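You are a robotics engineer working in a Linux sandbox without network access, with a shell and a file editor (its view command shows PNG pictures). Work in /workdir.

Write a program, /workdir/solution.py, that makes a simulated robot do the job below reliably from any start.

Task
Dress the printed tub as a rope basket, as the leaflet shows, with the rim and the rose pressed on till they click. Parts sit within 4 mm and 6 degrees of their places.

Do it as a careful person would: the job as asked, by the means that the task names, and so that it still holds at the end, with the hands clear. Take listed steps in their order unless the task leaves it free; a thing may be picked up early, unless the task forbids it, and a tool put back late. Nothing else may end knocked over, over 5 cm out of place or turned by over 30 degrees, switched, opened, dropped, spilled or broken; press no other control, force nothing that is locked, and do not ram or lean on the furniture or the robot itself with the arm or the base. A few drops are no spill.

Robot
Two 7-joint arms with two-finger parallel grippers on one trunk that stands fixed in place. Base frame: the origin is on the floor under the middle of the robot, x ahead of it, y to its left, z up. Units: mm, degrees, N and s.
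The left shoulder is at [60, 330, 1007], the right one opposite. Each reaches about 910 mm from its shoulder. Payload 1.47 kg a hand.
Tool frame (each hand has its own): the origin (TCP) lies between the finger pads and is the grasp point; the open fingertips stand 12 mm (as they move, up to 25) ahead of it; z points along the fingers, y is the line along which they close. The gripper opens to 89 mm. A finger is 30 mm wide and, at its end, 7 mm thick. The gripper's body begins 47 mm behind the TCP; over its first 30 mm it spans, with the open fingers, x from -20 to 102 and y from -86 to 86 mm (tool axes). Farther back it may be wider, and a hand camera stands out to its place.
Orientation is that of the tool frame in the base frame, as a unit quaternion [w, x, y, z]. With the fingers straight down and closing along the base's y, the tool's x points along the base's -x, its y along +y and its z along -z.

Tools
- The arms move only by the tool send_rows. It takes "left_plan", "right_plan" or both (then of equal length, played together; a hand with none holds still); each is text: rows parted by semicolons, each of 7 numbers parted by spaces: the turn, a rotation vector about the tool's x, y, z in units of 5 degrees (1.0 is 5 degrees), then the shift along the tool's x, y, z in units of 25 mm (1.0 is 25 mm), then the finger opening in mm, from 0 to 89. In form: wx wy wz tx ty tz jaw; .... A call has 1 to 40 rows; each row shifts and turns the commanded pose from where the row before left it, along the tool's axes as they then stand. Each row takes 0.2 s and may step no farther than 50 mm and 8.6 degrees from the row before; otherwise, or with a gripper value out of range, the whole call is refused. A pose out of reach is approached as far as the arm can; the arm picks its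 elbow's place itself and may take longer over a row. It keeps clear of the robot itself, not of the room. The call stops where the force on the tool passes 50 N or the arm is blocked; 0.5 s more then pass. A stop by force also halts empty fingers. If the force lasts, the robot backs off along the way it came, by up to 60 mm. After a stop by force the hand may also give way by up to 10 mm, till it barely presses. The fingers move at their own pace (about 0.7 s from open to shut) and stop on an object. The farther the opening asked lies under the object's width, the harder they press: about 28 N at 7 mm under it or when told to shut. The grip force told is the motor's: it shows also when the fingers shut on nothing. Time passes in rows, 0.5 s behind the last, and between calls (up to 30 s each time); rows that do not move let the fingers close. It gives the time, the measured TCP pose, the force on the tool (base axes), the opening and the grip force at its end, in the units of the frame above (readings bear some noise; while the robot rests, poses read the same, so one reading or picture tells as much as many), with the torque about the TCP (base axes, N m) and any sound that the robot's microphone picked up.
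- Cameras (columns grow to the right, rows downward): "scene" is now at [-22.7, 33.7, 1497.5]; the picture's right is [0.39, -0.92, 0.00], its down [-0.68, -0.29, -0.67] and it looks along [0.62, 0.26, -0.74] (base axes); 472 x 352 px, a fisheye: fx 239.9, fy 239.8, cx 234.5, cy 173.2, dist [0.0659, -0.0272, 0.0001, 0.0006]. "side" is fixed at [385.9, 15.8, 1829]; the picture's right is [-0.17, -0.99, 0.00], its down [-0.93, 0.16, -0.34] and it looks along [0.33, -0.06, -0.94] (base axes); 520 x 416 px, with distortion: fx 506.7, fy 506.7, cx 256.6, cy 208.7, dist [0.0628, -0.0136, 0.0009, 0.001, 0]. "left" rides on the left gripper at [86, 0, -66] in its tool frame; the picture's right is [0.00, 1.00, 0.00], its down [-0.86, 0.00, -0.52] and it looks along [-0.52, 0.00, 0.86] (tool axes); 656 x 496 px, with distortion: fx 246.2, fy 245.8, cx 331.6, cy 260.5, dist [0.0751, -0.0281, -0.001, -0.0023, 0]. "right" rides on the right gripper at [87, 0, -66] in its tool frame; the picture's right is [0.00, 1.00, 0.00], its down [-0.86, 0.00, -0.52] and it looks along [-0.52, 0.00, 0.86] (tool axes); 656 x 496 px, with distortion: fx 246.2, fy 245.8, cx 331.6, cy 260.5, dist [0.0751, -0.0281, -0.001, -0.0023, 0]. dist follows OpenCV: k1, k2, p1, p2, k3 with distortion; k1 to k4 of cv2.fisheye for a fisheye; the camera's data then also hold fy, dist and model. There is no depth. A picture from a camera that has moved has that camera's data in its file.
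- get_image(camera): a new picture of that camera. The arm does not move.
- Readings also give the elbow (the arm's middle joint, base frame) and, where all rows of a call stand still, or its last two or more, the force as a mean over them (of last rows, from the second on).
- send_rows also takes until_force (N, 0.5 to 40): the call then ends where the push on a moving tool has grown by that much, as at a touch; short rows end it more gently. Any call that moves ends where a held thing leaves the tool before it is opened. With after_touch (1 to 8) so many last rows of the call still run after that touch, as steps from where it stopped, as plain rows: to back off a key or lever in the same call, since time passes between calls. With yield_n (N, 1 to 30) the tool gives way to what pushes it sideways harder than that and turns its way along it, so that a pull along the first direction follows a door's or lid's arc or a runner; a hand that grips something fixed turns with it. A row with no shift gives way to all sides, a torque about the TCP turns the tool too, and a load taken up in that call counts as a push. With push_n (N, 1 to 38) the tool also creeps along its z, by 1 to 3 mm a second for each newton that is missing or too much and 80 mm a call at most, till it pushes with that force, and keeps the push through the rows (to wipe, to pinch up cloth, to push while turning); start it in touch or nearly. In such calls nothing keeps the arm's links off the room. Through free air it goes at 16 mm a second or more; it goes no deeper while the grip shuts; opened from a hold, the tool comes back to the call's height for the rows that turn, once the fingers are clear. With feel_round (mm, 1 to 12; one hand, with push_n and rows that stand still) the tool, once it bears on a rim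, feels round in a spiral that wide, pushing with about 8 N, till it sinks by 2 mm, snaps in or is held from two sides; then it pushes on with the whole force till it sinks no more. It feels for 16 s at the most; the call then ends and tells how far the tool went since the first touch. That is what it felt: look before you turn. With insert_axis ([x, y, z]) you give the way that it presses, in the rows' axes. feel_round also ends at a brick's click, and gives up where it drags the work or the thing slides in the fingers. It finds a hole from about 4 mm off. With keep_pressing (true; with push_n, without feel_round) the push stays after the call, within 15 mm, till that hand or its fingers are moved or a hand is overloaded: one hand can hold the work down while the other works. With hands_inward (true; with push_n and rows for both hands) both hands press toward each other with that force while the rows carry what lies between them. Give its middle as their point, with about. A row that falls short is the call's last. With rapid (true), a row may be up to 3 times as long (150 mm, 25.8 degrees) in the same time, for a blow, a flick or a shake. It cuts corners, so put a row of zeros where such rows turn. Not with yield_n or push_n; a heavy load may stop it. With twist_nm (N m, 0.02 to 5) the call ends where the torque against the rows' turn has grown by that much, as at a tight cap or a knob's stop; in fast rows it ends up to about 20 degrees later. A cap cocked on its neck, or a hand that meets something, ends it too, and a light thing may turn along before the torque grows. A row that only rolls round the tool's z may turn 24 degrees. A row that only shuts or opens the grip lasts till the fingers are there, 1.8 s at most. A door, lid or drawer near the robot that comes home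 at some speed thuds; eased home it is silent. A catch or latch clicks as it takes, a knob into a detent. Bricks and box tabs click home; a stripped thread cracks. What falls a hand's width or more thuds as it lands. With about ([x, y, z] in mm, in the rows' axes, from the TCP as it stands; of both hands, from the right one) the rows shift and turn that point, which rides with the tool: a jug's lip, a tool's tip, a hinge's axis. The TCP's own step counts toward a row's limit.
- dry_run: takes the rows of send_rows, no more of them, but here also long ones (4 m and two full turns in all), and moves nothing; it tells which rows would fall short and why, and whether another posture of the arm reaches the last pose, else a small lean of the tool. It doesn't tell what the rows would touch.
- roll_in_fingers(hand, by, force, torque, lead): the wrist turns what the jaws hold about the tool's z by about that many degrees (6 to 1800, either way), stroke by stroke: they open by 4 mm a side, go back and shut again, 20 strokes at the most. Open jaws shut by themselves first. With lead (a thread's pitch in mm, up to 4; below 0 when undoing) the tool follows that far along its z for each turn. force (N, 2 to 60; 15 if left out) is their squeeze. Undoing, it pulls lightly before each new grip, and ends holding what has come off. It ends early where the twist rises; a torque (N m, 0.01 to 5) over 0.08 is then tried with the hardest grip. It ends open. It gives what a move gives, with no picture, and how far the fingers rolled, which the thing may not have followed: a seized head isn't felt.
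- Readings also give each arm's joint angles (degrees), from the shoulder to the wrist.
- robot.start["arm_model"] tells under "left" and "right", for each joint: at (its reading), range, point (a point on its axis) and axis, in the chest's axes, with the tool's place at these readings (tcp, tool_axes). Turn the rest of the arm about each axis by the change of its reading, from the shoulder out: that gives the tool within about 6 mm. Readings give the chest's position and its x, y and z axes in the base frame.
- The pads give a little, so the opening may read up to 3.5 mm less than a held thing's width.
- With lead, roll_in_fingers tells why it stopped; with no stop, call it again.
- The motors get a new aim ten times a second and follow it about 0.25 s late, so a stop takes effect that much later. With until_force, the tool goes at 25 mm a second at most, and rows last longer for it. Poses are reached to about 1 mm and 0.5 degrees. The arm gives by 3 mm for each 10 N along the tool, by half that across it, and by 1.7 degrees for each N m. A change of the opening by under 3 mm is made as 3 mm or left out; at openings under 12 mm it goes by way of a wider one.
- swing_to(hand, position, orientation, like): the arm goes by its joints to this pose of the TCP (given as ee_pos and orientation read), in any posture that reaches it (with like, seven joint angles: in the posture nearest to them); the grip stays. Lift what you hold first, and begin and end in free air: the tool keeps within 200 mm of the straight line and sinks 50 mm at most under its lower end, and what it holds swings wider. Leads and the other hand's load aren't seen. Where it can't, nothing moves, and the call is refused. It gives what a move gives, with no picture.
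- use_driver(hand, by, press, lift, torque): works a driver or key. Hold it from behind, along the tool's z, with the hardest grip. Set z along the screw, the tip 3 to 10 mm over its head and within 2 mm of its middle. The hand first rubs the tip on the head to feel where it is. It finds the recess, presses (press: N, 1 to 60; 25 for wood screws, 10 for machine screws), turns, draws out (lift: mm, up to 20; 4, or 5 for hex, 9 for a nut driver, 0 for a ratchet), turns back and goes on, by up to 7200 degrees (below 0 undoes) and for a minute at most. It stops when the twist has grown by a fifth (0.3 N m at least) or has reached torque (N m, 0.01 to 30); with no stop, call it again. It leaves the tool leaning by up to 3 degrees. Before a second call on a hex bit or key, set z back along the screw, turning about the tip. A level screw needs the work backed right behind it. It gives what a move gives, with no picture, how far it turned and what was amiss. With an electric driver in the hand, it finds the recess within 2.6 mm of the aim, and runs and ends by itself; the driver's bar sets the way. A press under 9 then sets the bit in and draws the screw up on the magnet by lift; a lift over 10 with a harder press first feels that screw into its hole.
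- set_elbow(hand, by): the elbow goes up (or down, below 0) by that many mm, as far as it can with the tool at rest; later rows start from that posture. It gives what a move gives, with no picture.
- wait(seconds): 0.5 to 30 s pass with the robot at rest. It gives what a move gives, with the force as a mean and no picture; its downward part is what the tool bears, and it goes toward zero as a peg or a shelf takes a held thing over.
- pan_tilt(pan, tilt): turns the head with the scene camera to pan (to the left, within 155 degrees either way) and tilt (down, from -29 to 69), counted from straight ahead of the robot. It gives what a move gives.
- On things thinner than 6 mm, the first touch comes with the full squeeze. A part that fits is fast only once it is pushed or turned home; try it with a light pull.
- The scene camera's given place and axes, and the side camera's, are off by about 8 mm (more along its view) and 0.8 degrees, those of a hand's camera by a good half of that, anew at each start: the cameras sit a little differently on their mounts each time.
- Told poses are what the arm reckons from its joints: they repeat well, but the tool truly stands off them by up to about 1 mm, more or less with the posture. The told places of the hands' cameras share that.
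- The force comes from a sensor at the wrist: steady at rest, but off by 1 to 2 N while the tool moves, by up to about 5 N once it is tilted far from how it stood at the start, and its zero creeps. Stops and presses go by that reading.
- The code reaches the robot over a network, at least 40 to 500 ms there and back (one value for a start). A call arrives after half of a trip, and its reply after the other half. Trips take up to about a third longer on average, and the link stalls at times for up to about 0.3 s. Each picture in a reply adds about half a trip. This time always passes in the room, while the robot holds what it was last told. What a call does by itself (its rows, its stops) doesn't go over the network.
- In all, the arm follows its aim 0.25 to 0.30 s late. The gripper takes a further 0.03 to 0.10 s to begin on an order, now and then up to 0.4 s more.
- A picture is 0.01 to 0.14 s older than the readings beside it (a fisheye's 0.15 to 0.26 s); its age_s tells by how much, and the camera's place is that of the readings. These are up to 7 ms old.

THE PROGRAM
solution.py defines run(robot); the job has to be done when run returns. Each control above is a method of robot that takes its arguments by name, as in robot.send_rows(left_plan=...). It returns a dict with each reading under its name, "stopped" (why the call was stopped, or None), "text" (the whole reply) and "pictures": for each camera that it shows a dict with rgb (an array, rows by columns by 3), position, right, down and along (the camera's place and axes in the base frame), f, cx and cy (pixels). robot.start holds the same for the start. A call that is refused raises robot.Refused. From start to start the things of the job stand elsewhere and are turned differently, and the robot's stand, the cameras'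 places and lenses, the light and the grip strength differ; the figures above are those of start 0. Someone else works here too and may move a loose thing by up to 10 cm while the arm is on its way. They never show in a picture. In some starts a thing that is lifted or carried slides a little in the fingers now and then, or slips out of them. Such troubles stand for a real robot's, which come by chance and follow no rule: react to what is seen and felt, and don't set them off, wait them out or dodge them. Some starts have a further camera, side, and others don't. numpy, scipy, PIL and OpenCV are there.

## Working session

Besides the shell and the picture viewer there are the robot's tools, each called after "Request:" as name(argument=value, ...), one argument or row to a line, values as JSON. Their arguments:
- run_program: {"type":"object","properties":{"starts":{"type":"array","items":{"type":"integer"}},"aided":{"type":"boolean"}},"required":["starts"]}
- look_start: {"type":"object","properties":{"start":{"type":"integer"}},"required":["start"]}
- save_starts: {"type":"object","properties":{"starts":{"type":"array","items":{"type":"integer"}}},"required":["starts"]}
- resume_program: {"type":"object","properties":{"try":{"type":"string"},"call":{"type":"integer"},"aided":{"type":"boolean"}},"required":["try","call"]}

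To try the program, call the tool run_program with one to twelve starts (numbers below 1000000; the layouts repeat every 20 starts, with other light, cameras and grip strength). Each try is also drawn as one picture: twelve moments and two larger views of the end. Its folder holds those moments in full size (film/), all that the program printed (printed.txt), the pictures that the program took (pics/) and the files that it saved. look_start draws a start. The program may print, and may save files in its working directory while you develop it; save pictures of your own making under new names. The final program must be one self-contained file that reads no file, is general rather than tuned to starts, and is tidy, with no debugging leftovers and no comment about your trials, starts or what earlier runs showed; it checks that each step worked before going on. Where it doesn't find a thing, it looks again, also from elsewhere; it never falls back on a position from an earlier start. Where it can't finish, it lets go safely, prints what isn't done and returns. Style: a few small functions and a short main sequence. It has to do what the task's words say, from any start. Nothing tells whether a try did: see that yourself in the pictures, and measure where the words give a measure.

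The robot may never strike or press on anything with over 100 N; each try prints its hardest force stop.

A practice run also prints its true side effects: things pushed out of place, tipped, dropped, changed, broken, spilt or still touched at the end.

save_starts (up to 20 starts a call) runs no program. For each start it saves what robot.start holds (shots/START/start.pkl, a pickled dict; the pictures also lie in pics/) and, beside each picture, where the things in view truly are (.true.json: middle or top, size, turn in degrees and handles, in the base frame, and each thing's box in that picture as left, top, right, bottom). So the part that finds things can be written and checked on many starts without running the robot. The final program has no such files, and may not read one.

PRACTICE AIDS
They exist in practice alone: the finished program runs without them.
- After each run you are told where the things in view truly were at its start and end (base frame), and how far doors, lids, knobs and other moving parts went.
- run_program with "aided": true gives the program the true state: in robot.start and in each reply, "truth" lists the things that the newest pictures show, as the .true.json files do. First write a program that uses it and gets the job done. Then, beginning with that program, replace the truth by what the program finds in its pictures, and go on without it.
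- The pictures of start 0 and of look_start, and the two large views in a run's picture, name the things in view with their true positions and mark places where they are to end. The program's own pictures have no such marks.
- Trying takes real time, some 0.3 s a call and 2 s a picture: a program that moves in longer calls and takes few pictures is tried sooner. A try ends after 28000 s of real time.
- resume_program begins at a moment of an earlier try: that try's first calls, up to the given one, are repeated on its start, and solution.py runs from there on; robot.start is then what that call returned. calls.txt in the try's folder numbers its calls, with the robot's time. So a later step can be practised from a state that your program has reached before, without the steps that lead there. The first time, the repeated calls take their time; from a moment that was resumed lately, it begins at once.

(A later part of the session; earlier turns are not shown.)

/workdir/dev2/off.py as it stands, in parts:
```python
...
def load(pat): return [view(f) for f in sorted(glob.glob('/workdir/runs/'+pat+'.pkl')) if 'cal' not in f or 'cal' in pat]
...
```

Request:
run_program(
  starts=[110,111,112,113,114,115,116,117,118,119],
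)

```text
start 110: the program ran to its end; ended at 503 s after 217 calls; force stops 0; side effects: none; picture: runs/059_start110/film.png
truly, at the start (base frame, mm): printed tub middle [712.0, 0.0, 816.0], turned -90.0 degrees; braid hoop middle [602.0, 190.0, 761.0], turned -90.0 degrees; braid hoop middle [752.0, -190.0, 761.0], turned -90.0 degrees; plait hoop middle [602.0, 340.0, 755.0], turned -90.0 degrees; pearl hoop middle [752.0, -340.0, 756.0], turned -90.0 degrees; plait hoop middle [602.0, -340.0, 755.0], turned -90.0 degrees; braid hoop middle [752.0, 190.0, 761.0], turned -90.0 degrees; coiled tub lid middle [602.0, -190.0, 765.0], turned -90.0 degrees; satin rim middle [752.0, 340.0, 757.0], turned -90.0 degrees; rose knob middle [587.0, -20.0, 762.0], turned -90.0 degrees
truly, at the end (base frame, mm): printed tub middle [713.0, 1.0, 816.0], turned -90.0 degrees; braid hoop middle [712.0, 0.0, 794.0], turned -91.0 degrees; braid hoop middle [713.0, 1.0, 769.0], turned -90.0 degrees; plait hoop middle [714.0, 0.0, 839.0], turned -91.0 degrees; pearl hoop middle [713.0, 1.0, 826.0], turned -88.0 degrees; plait hoop middle [712.0, -1.0, 813.0], turned -89.0 degrees; braid hoop middle [711.0, 0.0, 857.0], turned -91.0 degrees; coiled tub lid middle [712.0, 2.0, 896.0], turned -90.0 degrees; satin rim middle [713.0, 1.0, 879.0], turned -90.0 degrees; rose knob middle [712.0, 2.0, 919.0], turned -90.0 degrees; leaflet middle [960.0, -240.0, 873.0], turned -90.0 degrees; grey work board middle [677.0, 0.0, 744.0], turned -90.0 degrees
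The basket is dressed.

start 111: the program ran to its end; ended at 513 s after 227 calls; force stops 0; side effects: none; picture: runs/059_start111/film.png
truly, at the start (base frame, mm): printed tub middle [712.0, 0.0, 816.0], turned -90.0 degrees; braid hoop middle [602.0, 190.0, 761.0], turned -90.0 degrees; braid hoop middle [752.0, -190.0, 761.0], turned -90.0 degrees; plait hoop middle [602.0, 340.0, 755.0], turned -90.0 degrees; pearl hoop middle [752.0, -340.0, 756.0], turned -90.0 degrees; plait hoop middle [602.0, -340.0, 755.0], turned -90.0 degrees; braid hoop middle [752.0, 190.0, 761.0], turned -90.0 degrees; coiled tub lid middle [602.0, -190.0, 765.0], turned -90.0 degrees; satin rim middle [752.0, 340.0, 757.0], turned -90.0 degrees; rose knob middle [587.0, -20.0, 762.0], turned -90.0 degrees
truly, at the end (base frame, mm): printed tub middle [710.0, 1.0, 816.0], turned -90.0 degrees; braid hoop middle [709.0, 1.0, 857.0], turned -90.0 degrees; braid hoop middle [711.0, 2.0, 769.0], turned -88.0 degrees; plait hoop middle [710.0, 0.0, 839.0], turned -89.0 degrees; pearl hoop middle [710.0, 2.0, 826.0], turned -86.0 degrees; plait hoop middle [710.0, 1.0, 813.0], turned -90.0 degrees; braid hoop middle [710.0, 1.0, 794.0], turned -90.0 degrees; coiled tub lid middle [710.0, 1.0, 896.0], turned -90.0 degrees; satin rim middle [710.0, 1.0, 879.0], turned -93.0 degrees; rose knob middle [710.0, 1.0, 919.0], turned -90.0 degrees; leaflet middle [960.0, -240.0, 873.0], turned -90.0 degrees; grey work board middle [677.0, 0.0, 744.0], turned -90.0 degrees
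Trying again: the plait is not where it was
The basket is dressed.

start 112: the program ran to its end; ended at 555 s after 233 calls; force stops 0; side effects: none; picture: runs/059_start112/film.png
truly, at the start (base frame, mm): printed tub middle [712.0, 0.0, 816.0], turned -90.0 degrees; braid hoop middle [602.0, 190.0, 761.0], turned -90.0 degrees; braid hoop middle [752.0, -190.0, 761.0], turned -90.0 degrees; plait hoop middle [602.0, 340.0, 755.0], turned -90.0 degrees; pearl hoop middle [752.0, -340.0, 756.0], turned -90.0 degrees; plait hoop middle [602.0, -340.0, 755.0], turned -90.0 degrees; braid hoop middle [752.0, 190.0, 761.0], turned -90.0 degrees; coiled tub lid middle [602.0, -190.0, 765.0], turned -90.0 degrees; satin rim middle [752.0, 340.0, 757.0], turned -90.0 degrees; rose knob middle [587.0, -20.0, 762.0], turned -90.0 degrees; grey work board middle [677.0, 0.0, 744.0], turned -90.0 degrees
truly, at the end (base frame, mm): printed tub middle [713.0, 0.0, 816.0], turned -90.0 degrees; braid hoop middle [712.0, 1.0, 857.0], turned -91.0 degrees; braid hoop middle [714.0, 1.0, 769.0], turned -84.0 degrees; plait hoop middle [712.0, 0.0, 839.0], turned -90.0 degrees; pearl hoop middle [715.0, -1.0, 826.0], turned -85.0 degrees; plait hoop middle [712.0, 0.0, 813.0], turned -89.0 degrees; braid hoop middle [712.0, 0.0, 794.0], turned -92.0 degrees; coiled tub lid middle [712.0, 0.0, 896.0], turned -90.0 degrees; satin rim middle [713.0, 0.0, 879.0], turned -90.0 degrees; rose knob middle [712.0, 0.0, 919.0], turned -90.0 degrees; leaflet middle [960.0, -240.0, 873.0], turned -90.0 degrees; grey work board middle [677.0, 0.0, 744.0], turned -90.0 degrees
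Trying again: a plait hoop was neither loose nor in its place
The basket is dressed.

start 113: the program ran to its end; ended at 566 s after 233 calls; force stops 0; side effects: none; picture: runs/059_start113/film.png
truly, at the start (base frame, mm): printed tub middle [712.0, 0.0, 816.0], turned -90.0 degrees; braid hoop middle [602.0, 190.0, 761.0], turned -90.0 degrees; braid hoop middle [752.0, -190.0, 761.0], turned -90.0 degrees; plait hoop middle [602.0, 340.0, 755.0], turned -90.0 degrees; pearl hoop middle [752.0, -340.0, 756.0], turned -90.0 degrees; plait hoop middle [602.0, -340.0, 755.0], turned -90.0 degrees; braid hoop middle [752.0, 190.0, 761.0], turned -90.0 degrees; coiled tub lid middle [602.0, -190.0, 765.0], turned -90.0 degrees; satin rim middle [752.0, 340.0, 757.0], turned -90.0 degrees; rose knob middle [587.0, -20.0, 762.0], turned -90.0 degrees; grey work board middle [677.0, 0.0, 744.0], turned -90.0 degrees
truly, at the end (base frame, mm): printed tub middle [710.0, -2.0, 816.0], turned -91.0 degrees; braid hoop middle [709.0, -1.0, 794.0], turned -90.0 degrees; braid hoop middle [710.0, -1.0, 857.0], turned -89.0 degrees; plait hoop middle [709.0, -1.0, 813.0], turned -90.0 degrees; pearl hoop middle [711.0, -1.0, 826.0], turned -88.0 degrees; plait hoop middle [709.0, -1.0, 839.0], turned -89.0 degrees; braid hoop middle [710.0, 0.0, 769.0], turned -91.0 degrees; coiled tub lid middle [709.0, -3.0, 896.0], turned -90.0 degrees; satin rim middle [710.0, -2.0, 879.0], turned -91.0 degrees; rose knob middle [709.0, -3.0, 919.0], turned -90.0 degrees; leaflet middle [960.0, -240.0, 873.0], turned -90.0 degrees; grey work board middle [677.0, 0.0, 744.0], turned -90.0 degrees
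Trying again: a plait hoop was neither loose nor in its place
The basket is dressed.

start 114: the program ran to its end; ended at 789 s after 310 calls; force stops 0; side effects: none; picture: runs/059_start114/film.png
truly, at the start (base frame, mm): printed tub middle [712.0, 0.0, 816.0], turned -90.0 degrees; braid hoop middle [602.0, 190.0, 761.0], turned -90.0 degrees; braid hoop middle [752.0, -190.0, 761.0], turned -90.0 degrees; plait hoop middle [602.0, 340.0, 755.0], turned -90.0 degrees; pearl hoop middle [752.0, -340.0, 756.0], turned -90.0 degrees; plait hoop middle [602.0, -340.0, 755.0], turned -90.0 degrees; braid hoop middle [752.0, 190.0, 761.0], turned -90.0 degrees; coiled tub lid middle [602.0, -190.0, 765.0], turned -90.0 degrees; satin rim middle [752.0, 340.0, 757.0], turned -90.0 degrees; rose knob middle [587.0, -20.0, 762.0], turned -90.0 degrees
truly, at the end (base frame, mm): printed tub middle [713.0, -1.0, 816.0], turned -90.0 degrees; braid hoop middle [713.0, 0.0, 857.0], turned -90.0 degrees; braid hoop middle [712.0, -1.0, 769.0], turned -90.0 degrees; plait hoop middle [713.0, -2.0, 813.0], turned -90.0 degrees; pearl hoop middle [713.0, -3.0, 826.0], turned -91.0 degrees; plait hoop middle [712.0, 0.0, 839.0], turned -160.0 degrees; braid hoop middle [713.0, -2.0, 794.0], turned -90.0 degrees; coiled tub lid middle [712.0, -1.0, 896.0], turned -87.0 degrees; satin rim middle [713.0, -1.0, 879.0], turned -87.0 degrees; rose knob middle [712.0, -1.0, 919.0], turned -90.0 degrees; grey work board middle [677.0, 0.0, 744.0], turned -90.0 degrees; leaflet middle [960.0, -240.0, 873.0], turned -90.0 degrees
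Trying again: the hoop has sagged in the fingers
Trying again: the fingers are empty
Trying again: the fingers are empty
Trying again: the fingers are empty
Trying again: the fingers are empty
Trying again: the fingers are empty
The basket is dressed.

start 115: the program ran to its end; ended at 534 s after 226 calls; force stops 0; side effects: none; picture: runs/059_start115/film.png
truly, at the start (base frame, mm): printed tub middle [712.0, 0.0, 816.0], turned -90.0 degrees; braid hoop middle [602.0, 190.0, 761.0], turned -90.0 degrees; braid hoop middle [752.0, -190.0, 761.0], turned -90.0 degrees; plait hoop middle [602.0, 340.0, 755.0], turned -90.0 degrees; pearl hoop middle [752.0, -340.0, 756.0], turned -90.0 degrees; plait hoop middle [602.0, -340.0, 755.0], turned -90.0 degrees; braid hoop middle [752.0, 190.0, 761.0], turned -90.0 degrees; coiled tub lid middle [602.0, -190.0, 765.0], turned -90.0 degrees; satin rim middle [752.0, 340.0, 757.0], turned -90.0 degrees; rose knob middle [587.0, -20.0, 762.0], turned -90.0 degrees
truly, at the end (base frame, mm): printed tub middle [714.0, -1.0, 816.0], turned -90.0 degrees; braid hoop middle [713.0, -1.0, 769.0], turned -93.0 degrees; braid hoop middle [714.0, 1.0, 857.0], turned -89.0 degrees; plait hoop middle [713.0, -1.0, 813.0], turned -90.0 degrees; pearl hoop middle [713.0, 0.0, 826.0], turned -89.0 degrees; plait hoop middle [713.0, 0.0, 839.0], turned -89.0 degrees; braid hoop middle [715.0, -2.0, 794.0], turned -91.0 degrees; coiled tub lid middle [714.0, -1.0, 896.0], turned -90.0 degrees; satin rim middle [714.0, -1.0, 879.0], turned -90.0 degrees; rose knob middle [714.0, -1.0, 919.0], turned -90.0 degrees; leaflet middle [960.0, -240.0, 873.0], turned -90.0 degrees; grey work board middle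 [677.0, 0.0, 744.0], turned -90.0 degrees
Trying again: the braid is not where it was
The basket is dressed.

start 116: the program ran to its end; ended at 557 s after 242 calls; force stops 0; side effects: none; picture: runs/059_start116/film.png
truly, at the start (base frame, mm): printed tub middle [712.0, 0.0, 816.0], turned -90.0 degrees; braid hoop middle [602.0, 190.0, 761.0], turned -90.0 degrees; braid hoop middle [752.0, -190.0, 761.0], turned -90.0 degrees; plait hoop middle [602.0, 340.0, 755.0], turned -90.0 degrees; pearl hoop middle [752.0, -340.0, 756.0], turned -90.0 degrees; plait hoop middle [602.0, -340.0, 755.0], turned -90.0 degrees; braid hoop middle [752.0, 190.0, 761.0], turned -90.0 degrees; coiled tub lid middle [602.0, -190.0, 765.0], turned -90.0 degrees; satin rim middle [752.0, 340.0, 757.0], turned -90.0 degrees; rose knob middle [587.0, -20.0, 762.0], turned -90.0 degrees
truly, at the end (base frame, mm): printed tub middle [714.0, 0.0, 816.0], turned -90.0 degrees; braid hoop middle [713.0, 0.0, 769.0], turned -92.0 degrees; braid hoop middle [714.0, 1.0, 857.0], turned -88.0 degrees; plait hoop middle [715.0, 0.0, 813.0], turned -88.0 degrees; pearl hoop middle [715.0, 0.0, 826.0], turned -88.0 degrees; plait hoop middle [714.0, 1.0, 839.0], turned -88.0 degrees; braid hoop middle [715.0, 0.0, 794.0], turned -91.0 degrees; coiled tub lid middle [713.0, 1.0, 896.0], turned -90.0 degrees; satin rim middle [714.0, 0.0, 879.0], turned -91.0 degrees; rose knob middle [713.0, 1.0, 919.0], turned -90.0 degrees; leaflet middle [960.0, -240.0, 873.0], turned -90.0 degrees; grey work board middle [677.0, 0.0, 744.0], turned -90.0 degrees
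Trying again: the pearl is not where it was
Trying again: the fingers are empty
The basket is dressed.

start 117: the program ran to its end; ended at 638 s after 229 calls; force stops 0; side effects: none; picture: runs/059_start117/film.png
truly, at the start (base frame, mm): printed tub middle [712.0, 0.0, 816.0], turned -90.0 degrees; braid hoop middle [602.0, 190.0, 761.0], turned -90.0 degrees; braid hoop middle [752.0, -190.0, 761.0], turned -90.0 degrees; plait hoop middle [602.0, 340.0, 755.0], turned -90.0 degrees; pearl hoop middle [752.0, -340.0, 756.0], turned -90.0 degrees; plait hoop middle [602.0, -340.0, 755.0], turned -90.0 degrees; braid hoop middle [752.0, 190.0, 761.0], turned -90.0 degrees; coiled tub lid middle [602.0, -190.0, 765.0], turned -90.0 degrees; satin rim middle [752.0, 340.0, 757.0], turned -90.0 degrees; rose knob middle [587.0, -20.0, 762.0], turned -90.0 degrees
truly, at the end (base frame, mm): printed tub middle [714.0, -3.0, 816.0], turned -90.0 degrees; braid hoop middle [713.0, -1.0, 857.0], turned -91.0 degrees; braid hoop middle [714.0, -2.0, 769.0], turned -89.0 degrees; plait hoop middle [713.0, -1.0, 839.0], turned -91.0 degrees; pearl hoop middle [713.0, -2.0, 826.0], turned -90.0 degrees; plait hoop middle [713.0, -2.0, 813.0], turned -90.0 degrees; braid hoop middle [714.0, -2.0, 794.0], turned -94.0 degrees; coiled tub lid middle [712.0, -2.0, 896.0], turned -90.0 degrees; satin rim middle [714.0, -3.0, 879.0], turned -91.0 degrees; rose knob middle [712.0, -2.0, 919.0], turned -89.0 degrees; grey work board middle [677.0, 0.0, 744.0], turned -90.0 degrees; leaflet middle [960.0, -240.0, 873.0], turned -90.0 degrees; napkin middle [876.0, 562.0, 758.0], its own corners [[880.0, 675.0, 741.0], [917.0, 583.0, 741.0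], [835.0, 468.0, 741.0], [790.0, 622.0, 741.0]], 33% lying open
Trying again: the rose is not where it was
The basket is dressed.

start 118: the program ran to its end; ended at 520 s after 217 calls; force stops 0; side effects: none; picture: runs/059_start118/film.png
truly, at the start (base frame, mm): printed tub middle [712.0, 0.0, 816.0], turned -90.0 degrees; braid hoop middle [602.0, 190.0, 761.0], turned -90.0 degrees; braid hoop middle [752.0, -190.0, 761.0], turned -90.0 degrees; plait hoop middle [602.0, 340.0, 755.0], turned -90.0 degrees; pearl hoop middle [752.0, -340.0, 756.0], turned -90.0 degrees; plait hoop middle [602.0, -340.0, 755.0], turned -90.0 degrees; braid hoop middle [752.0, 190.0, 761.0], turned -90.0 degrees; coiled tub lid middle [602.0, -190.0, 765.0], turned -90.0 degrees; satin rim middle [752.0, 340.0, 757.0], turned -90.0 degrees; rose knob middle [587.0, -20.0, 762.0], turned -90.0 degrees; grey work board middle [677.0, 0.0, 744.0], turned -90.0 degrees
truly, at the end (base frame, mm): printed tub middle [712.0, 0.0, 816.0], turned -90.0 degrees; braid hoop middle [711.0, 0.0, 857.0], turned -89.0 degrees; braid hoop middle [712.0, 1.0, 769.0], turned -88.0 degrees; plait hoop middle [712.0, 1.0, 813.0], turned -90.0 degrees; pearl hoop middle [711.0, 0.0, 826.0], turned -88.0 degrees; plait hoop middle [711.0, 0.0, 839.0], turned -88.0 degrees; braid hoop middle [712.0, 1.0, 794.0], turned -88.0 degrees; coiled tub lid middle [711.0, 0.0, 896.0], turned -90.0 degrees; satin rim middle [712.0, 0.0, 879.0], turned -92.0 degrees; rose knob middle [711.0, 0.0, 919.0], turned -90.0 degrees; leaflet middle [960.0, -240.0, 873.0], turned -90.0 degrees; grey work board middle [677.0, 0.0, 744.0], turned -90.0 degrees
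The basket is dressed.

start 119: the program ran to its end; ended at 535 s after 226 calls; force stops 0; side effects: none; picture: runs/059_start119/film.png
truly, at the start (base frame, mm): printed tub middle [712.0, 0.0, 816.0], turned -90.0 degrees; braid hoop middle [602.0, 190.0, 761.0], turned -90.0 degrees; braid hoop middle [752.0, -190.0, 761.0], turned -90.0 degrees; plait hoop middle [602.0, 340.0, 755.0], turned -90.0 degrees; pearl hoop middle [752.0, -340.0, 756.0], turned -90.0 degrees; plait hoop middle [602.0, -340.0, 755.0], turned -90.0 degrees; braid hoop middle [752.0, 190.0, 761.0], turned -90.0 degrees; coiled tub lid middle [602.0, -190.0, 765.0], turned -90.0 degrees; satin rim middle [752.0, 340.0, 757.0], turned -90.0 degrees; rose knob middle [587.0, -20.0, 762.0], turned -90.0 degrees
truly, at the end (base frame, mm): printed tub middle [714.0, 0.0, 816.0], turned -90.0 degrees; braid hoop middle [713.0, 0.0, 857.0], turned -91.0 degrees; braid hoop middle [714.0, -1.0, 794.0], turned -89.0 degrees; plait hoop middle [714.0, 2.0, 813.0], turned -91.0 degrees; pearl hoop middle [713.0, 1.0, 826.0], turned -91.0 degrees; plait hoop middle [713.0, 0.0, 839.0], turned -89.0 degrees; braid hoop middle [716.0, 0.0, 769.0], turned -89.0 degrees; coiled tub lid middle [713.0, 1.0, 896.0], turned -90.0 degrees; satin rim middle [714.0, 0.0, 879.0], turned -91.0 degrees; rose knob middle [713.0, 1.0, 919.0], turned -90.0 degrees; leaflet middle [960.0, -240.0, 873.0], turned -90.0 degrees; grey work board middle [677.0, 0.0, 744.0], turned -90.0 degrees
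Trying again: the braid is not where it was
The basket is dressed.
```

View /workdir/runs/059_start114/film.png

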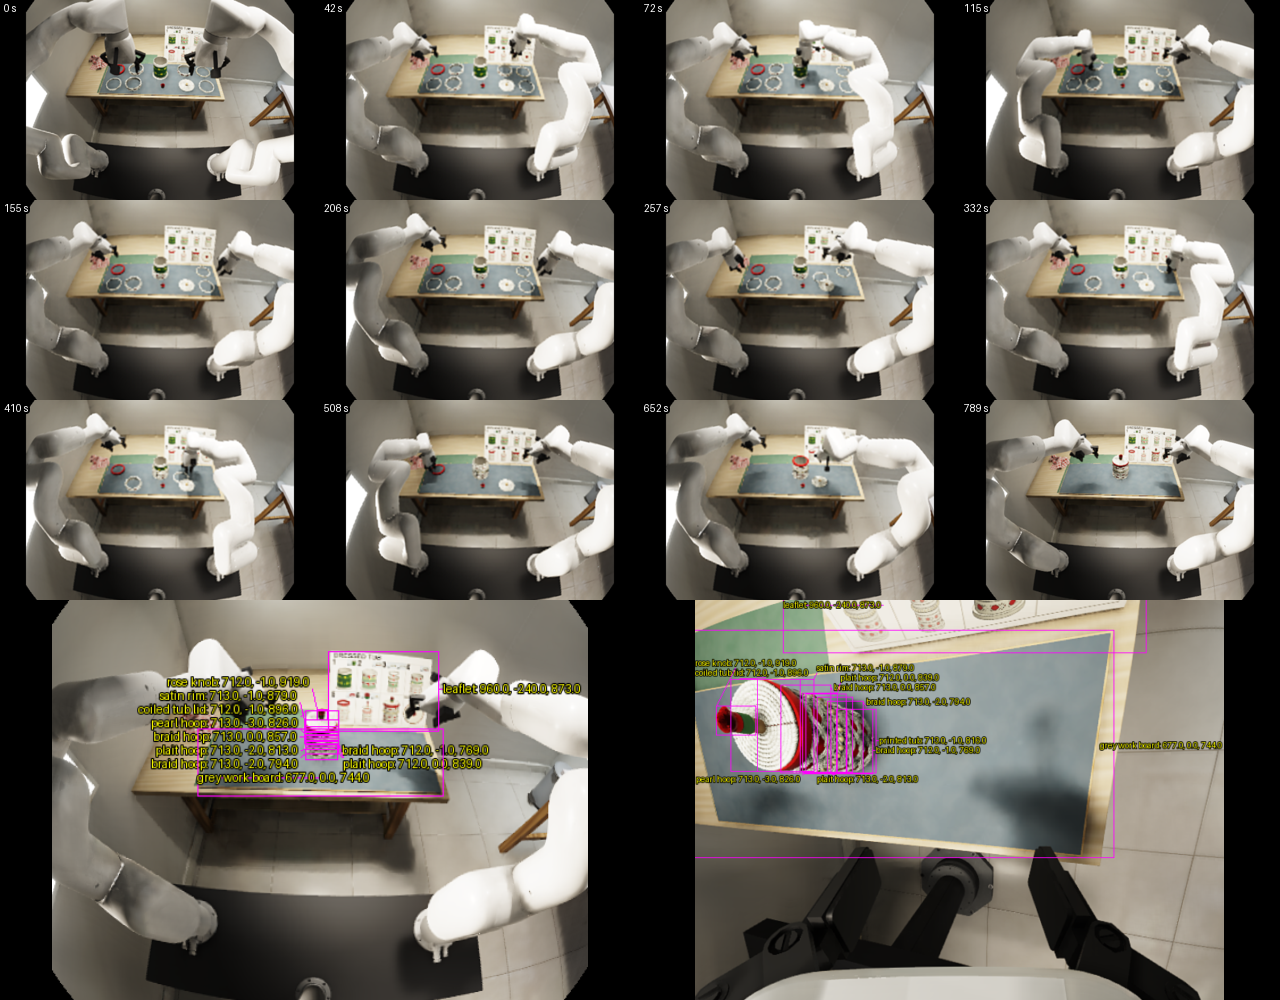

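```bash
cd /workdir/runs/059_start114; ls; cat printed.txt | head -30; cut -c1-230 calls.txt | sed -n 95,230p | awk '{print substr($0,1,150)}' | head -140; ls film
```

```text
calls.txt
film
film.png
pics
printed.txt
solution.py
Trying again: the hoop has sagged in the fingers
Trying again: the fingers are empty
Trying again: the fingers are empty
Trying again: the fingers are empty
Trying again: the fingers are empty
Trying again: the fingers are empty
The basket is dressed.
95 282.8 s send_rows
96 283.1 s get_image
97 284.9 s send_rows
98 288.2 s send_rows
99 289.4 s send_rows
100 291.1 s send_rows
101 292.5 s send_rows
102 296.0 s send_rows
103 296.3 s get_image
104 296.7 s get_image
105 314.7 s send_rows
106 316.8 s send_rows
107 317.1 s get_image
108 325.7 s send_rows
109 328.1 s send_rows
110 330.2 s send_rows
111 331.6 s send_rows
112 334.0 s send_rows
113 336.1 s send_rows
114 338.3 s send_rows
115 339.7 s send_rows
116 340.0 s get_image
117 341.6 s send_rows
118 345.1 s send_rows
119 346.3 s send_rows
120 348.0 s send_rows
121 349.6 s send_rows
122 353.2 s send_rows
123 353.5 s get_image
124 354.0 s get_image
125 368.7 s send_rows
126 370.7 s send_rows
127 371.0 s get_image
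128 378.6 s send_rows
129 381.0 s send_rows
130 383.1 s send_rows
131 384.6 s send_rows
132 386.2 s send_rows
133 388.4 s send_rows
134 391.1 s send_rows
135 392.9 s send_rows
136 394.8 s send_rows
137 395.1 s get_image
138 395.5 s get_image
139 407.9 s send_rows
140 409.9 s send_rows
141 410.2 s get_image
142 417.6 s send_rows
143 420.0 s send_rows
144 422.1 s send_rows
145 423.4 s send_rows
146 424.6 s send_rows
147 426.6 s send_rows
148 429.7 s send_rows
149 431.1 s send_rows
150 431.4 s get_image
151 432.9 s send_rows
152 436.4 s send_rows
153 437.6 s send_rows
154 439.2 s send_rows
155 440.8 s send_rows
156 444.0 s send_rows
157 444.3 s get_image
158 444.8 s get_image
159 456.9 s send_rows
160 458.9 s send_rows
161 459.2 s get_image
162 464.9 s send_rows
163 467.3 s send_rows
164 469.4 s send_rows
165 470.6 s send_rows
166 472.0 s send_rows
167 474.1 s send_rows
168 477.1 s send_rows
169 479.3 s send_rows
170 479.6 s get_image
171 481.3 s send_rows
172 485.8 s send_rows
173 487.1 s send_rows
174 488.7 s send_rows
175 490.3 s send_rows
176 493.7 s send_rows
177 494.0 s get_image
178 494.5 s get_image
179 506.0 s send_rows
180 508.0 s send_rows
181 508.3 s get_image
182 512.3 s send_rows
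183 514.7 s send_rows
184 516.8 s send_rows
185 518.0 s send_rows
186 519.9 s send_rows
187 521.6 s send_rows
188 523.8 s send_rows
189 527.2 s send_rows
190 529.1 s send_rows
191 530.9 s send_rows
192 531.2 s get_image
193 531.7 s get_image
194 541.6 s send_rows
195 543.6 s send_rows
196 544.0 s get_image
197 548.1 s send_rows
198 550.5 s send_rows
199 552.6 s send_rows
200 553.8 s send_rows
201 555.7 s send_rows
202 557.8 s send_rows
203 560.0 s send_rows
204 561.5 s send_rows
205 561.8 s get_image
206 563.5 s send_rows
207 567.0 s send_rows
208 568.2 s send_rows
209 569.9 s send_rows
210 571.3 s send_rows
211 574.7 s send_rows
212 575.0 s get_image
213 575.5 s get_image
214 578.9 s send_rows
215 579.2 s get_image
216 581.5 s send_rows
217 583.9 s send_rows
218 585.6 s send_rows
219 587.2 s send_rows
220 588.9 s send_rows
221 590.5 s send_rows
222 592.1 s send_rows
223 593.8 s send_rows
224 595.8 s send_rows
225 597.3 s send_rows
226 600.3 s send_rows
227 600.6 s get_image
228 601.1 s get_image
229 611.3 s send_rows
230 613.3 s send_rows
00_0s.png
01_42s.png
02_72s.png
03_115s.png
04_155s.png
05_206s.png
06_257s.png
07_332s.png
08_410s.png
09_508s.png
10_652s.png
11_789s.png
```

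```bash
cd /workdir; ls v | head -80; ls runs/059_start114/pics | head -100 | tr '\n' ' '; ls /workdir; ls /workdir/*.png /workdir/dev*/*.png 2>/dev/null | head -30
```

```text
a.png
b.png
hang.png
leaf.png
sides.png
tilt.png
000_left.json 000_left.png 000_right.json 000_right.png 000_scene.json 000_scene.png 000_side.json 000_side.png 004_left.json 004_left.png 006_left.json 006_left.png 010_right.json 010_right.png 012_right.json 012_right.png 013_left.json 013_left.png 015_right.json 015_right.png 019_right.json 019_right.png 031_right.json 031_right.png 040_left.json 040_left.png 041_right.json 041_right.png 045_left.json 045_left.png 057_left.json 057_left.png 065_left.json 065_left.png 067_right.json 067_right.png 071_right.json 071_right.png 085_left.json 085_left.png 086_right.json 086_right.png 090_right.json 090_right.png 105_left.json 105_left.png 106_right.json 106_right.png 110_left.json 110_left.png 120_left.json 120_left.png 128_left.json 128_left.png 129_right.json 129_right.png 133_right.json 133_right.png 143_right.json 143_right.png 151_left.json 151_left.png 152_right.json 152_right.png 156_right.json 156_right.png 167_left.json 167_left.png 168_right.json 168_right.png 172_right.json 172_right.png 181_right.json 181_right.png 189_left.json 189_left.png 190_right.json 190_right.png 194_left.json 194_left.png 203_left.json 203_left.png 211_left.json 211_left.png 212_right.json 212_right.png 216_left.json 216_left.png 227_left.json 227_left.png 228_right.json 228_right.png 232_left.json 232_left.png 241_left.json 241_left.png 249_left.json 249_left.png 250_right.json 250_right.png dev
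dev2
pics
runs
shots
solution.py
start0
v
```

View /workdir/v/leaf.png

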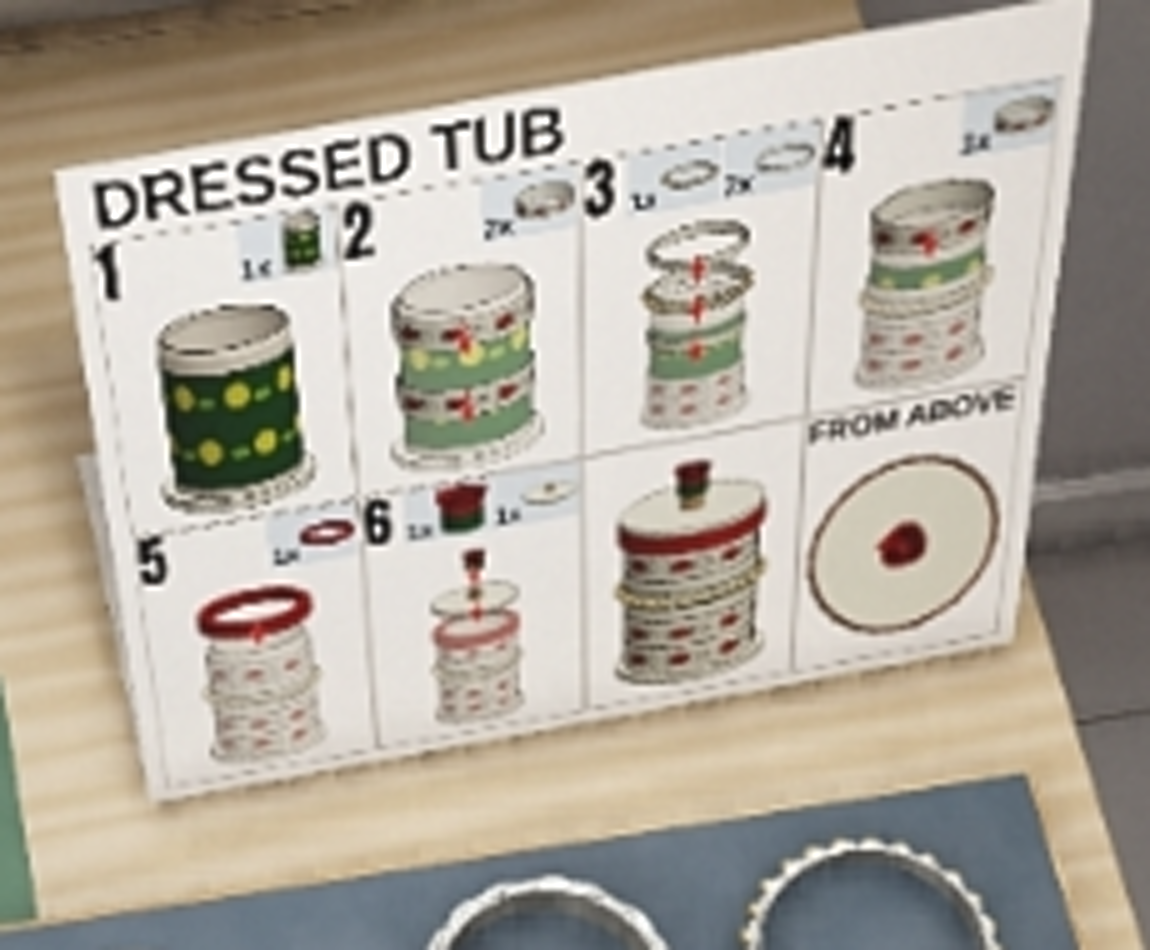

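```bash
cd /workdir; python - <<'EOF'
import glob
from PIL import Image
ims=[]
for s in range(110,120):
    f=sorted(glob.glob(f'runs/059_start{s}/pics/*_left.png'))[-1]
    ims.append(Image.open(f).convert('RGB'))
print([i.size for i in ims])
W=Image.new('RGB',(5*300,2*300))
for k,i in enumerate(ims):
    W.paste(i.crop((0,40,300,340)),((k%5)*300,(k//5)*300))
W.save('v/ends059.png')
EOF
```

```text
[(656, 496), (656, 496), (656, 496), (656, 496), (656, 496), (656, 496), (656, 496), (656, 496), (656, 496), (656, 496)]
```

View /workdir/v/ends059.png

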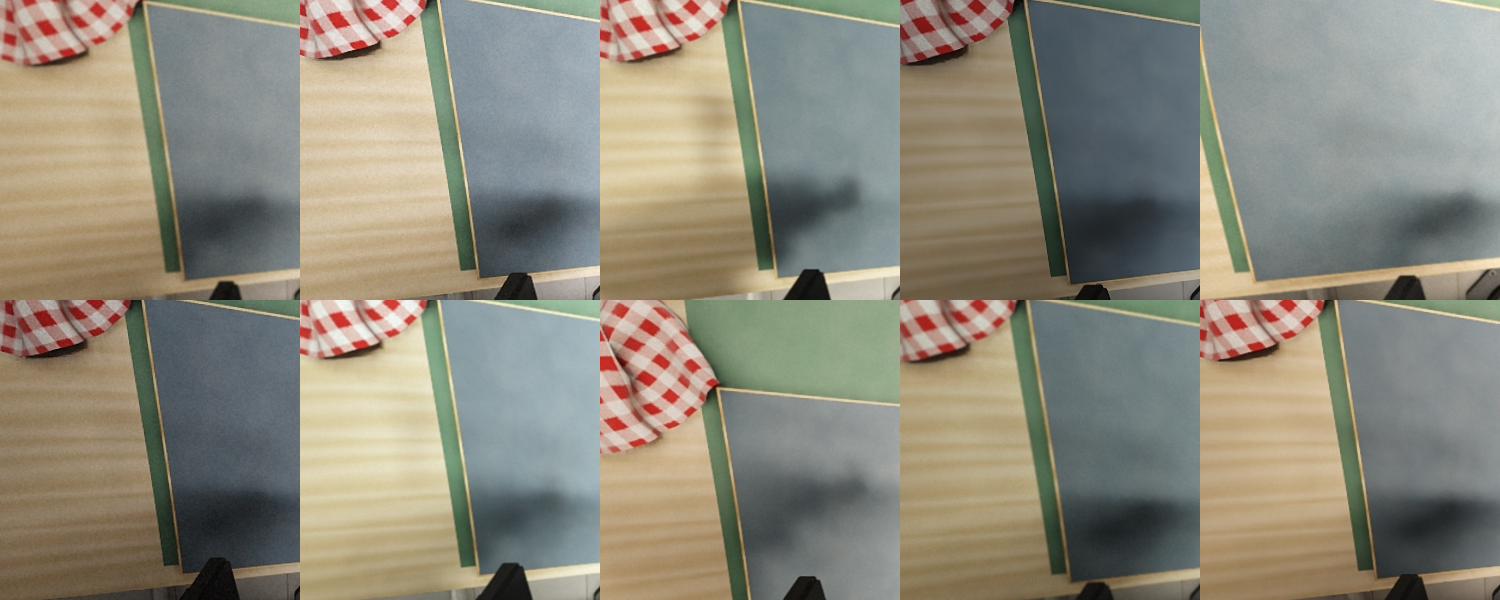

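```bash
cd /workdir; python - <<'EOF'
import glob, json, numpy as np
from PIL import Image
W=Image.new('RGB',(5*300,2*300))
for k,s in enumerate(range(110,120)):
    f=sorted(glob.glob(f'runs/059_start{s}/pics/*_left.png'))[-1]
    c=json.load(open(f[:-3]+'json'))
    p=np.array([712,0,840])-np.array(c['position'])
    x,y,z=[p@np.array(c[a]) for a in('right','down','along')]
    u,v=c['cx']+c['f']*x/z,c['cy']+c['f']*y/z
    i=Image.open(f).convert('RGB').crop((int(u-85),int(v-85),int(u+85),int(v+85))).resize((300,300),Image.LANCZOS)
    W.paste(i,((k%5)*300,(k//5)*300))
W.save('v/ends059.png')
EOF
```

```text
(no output)
```

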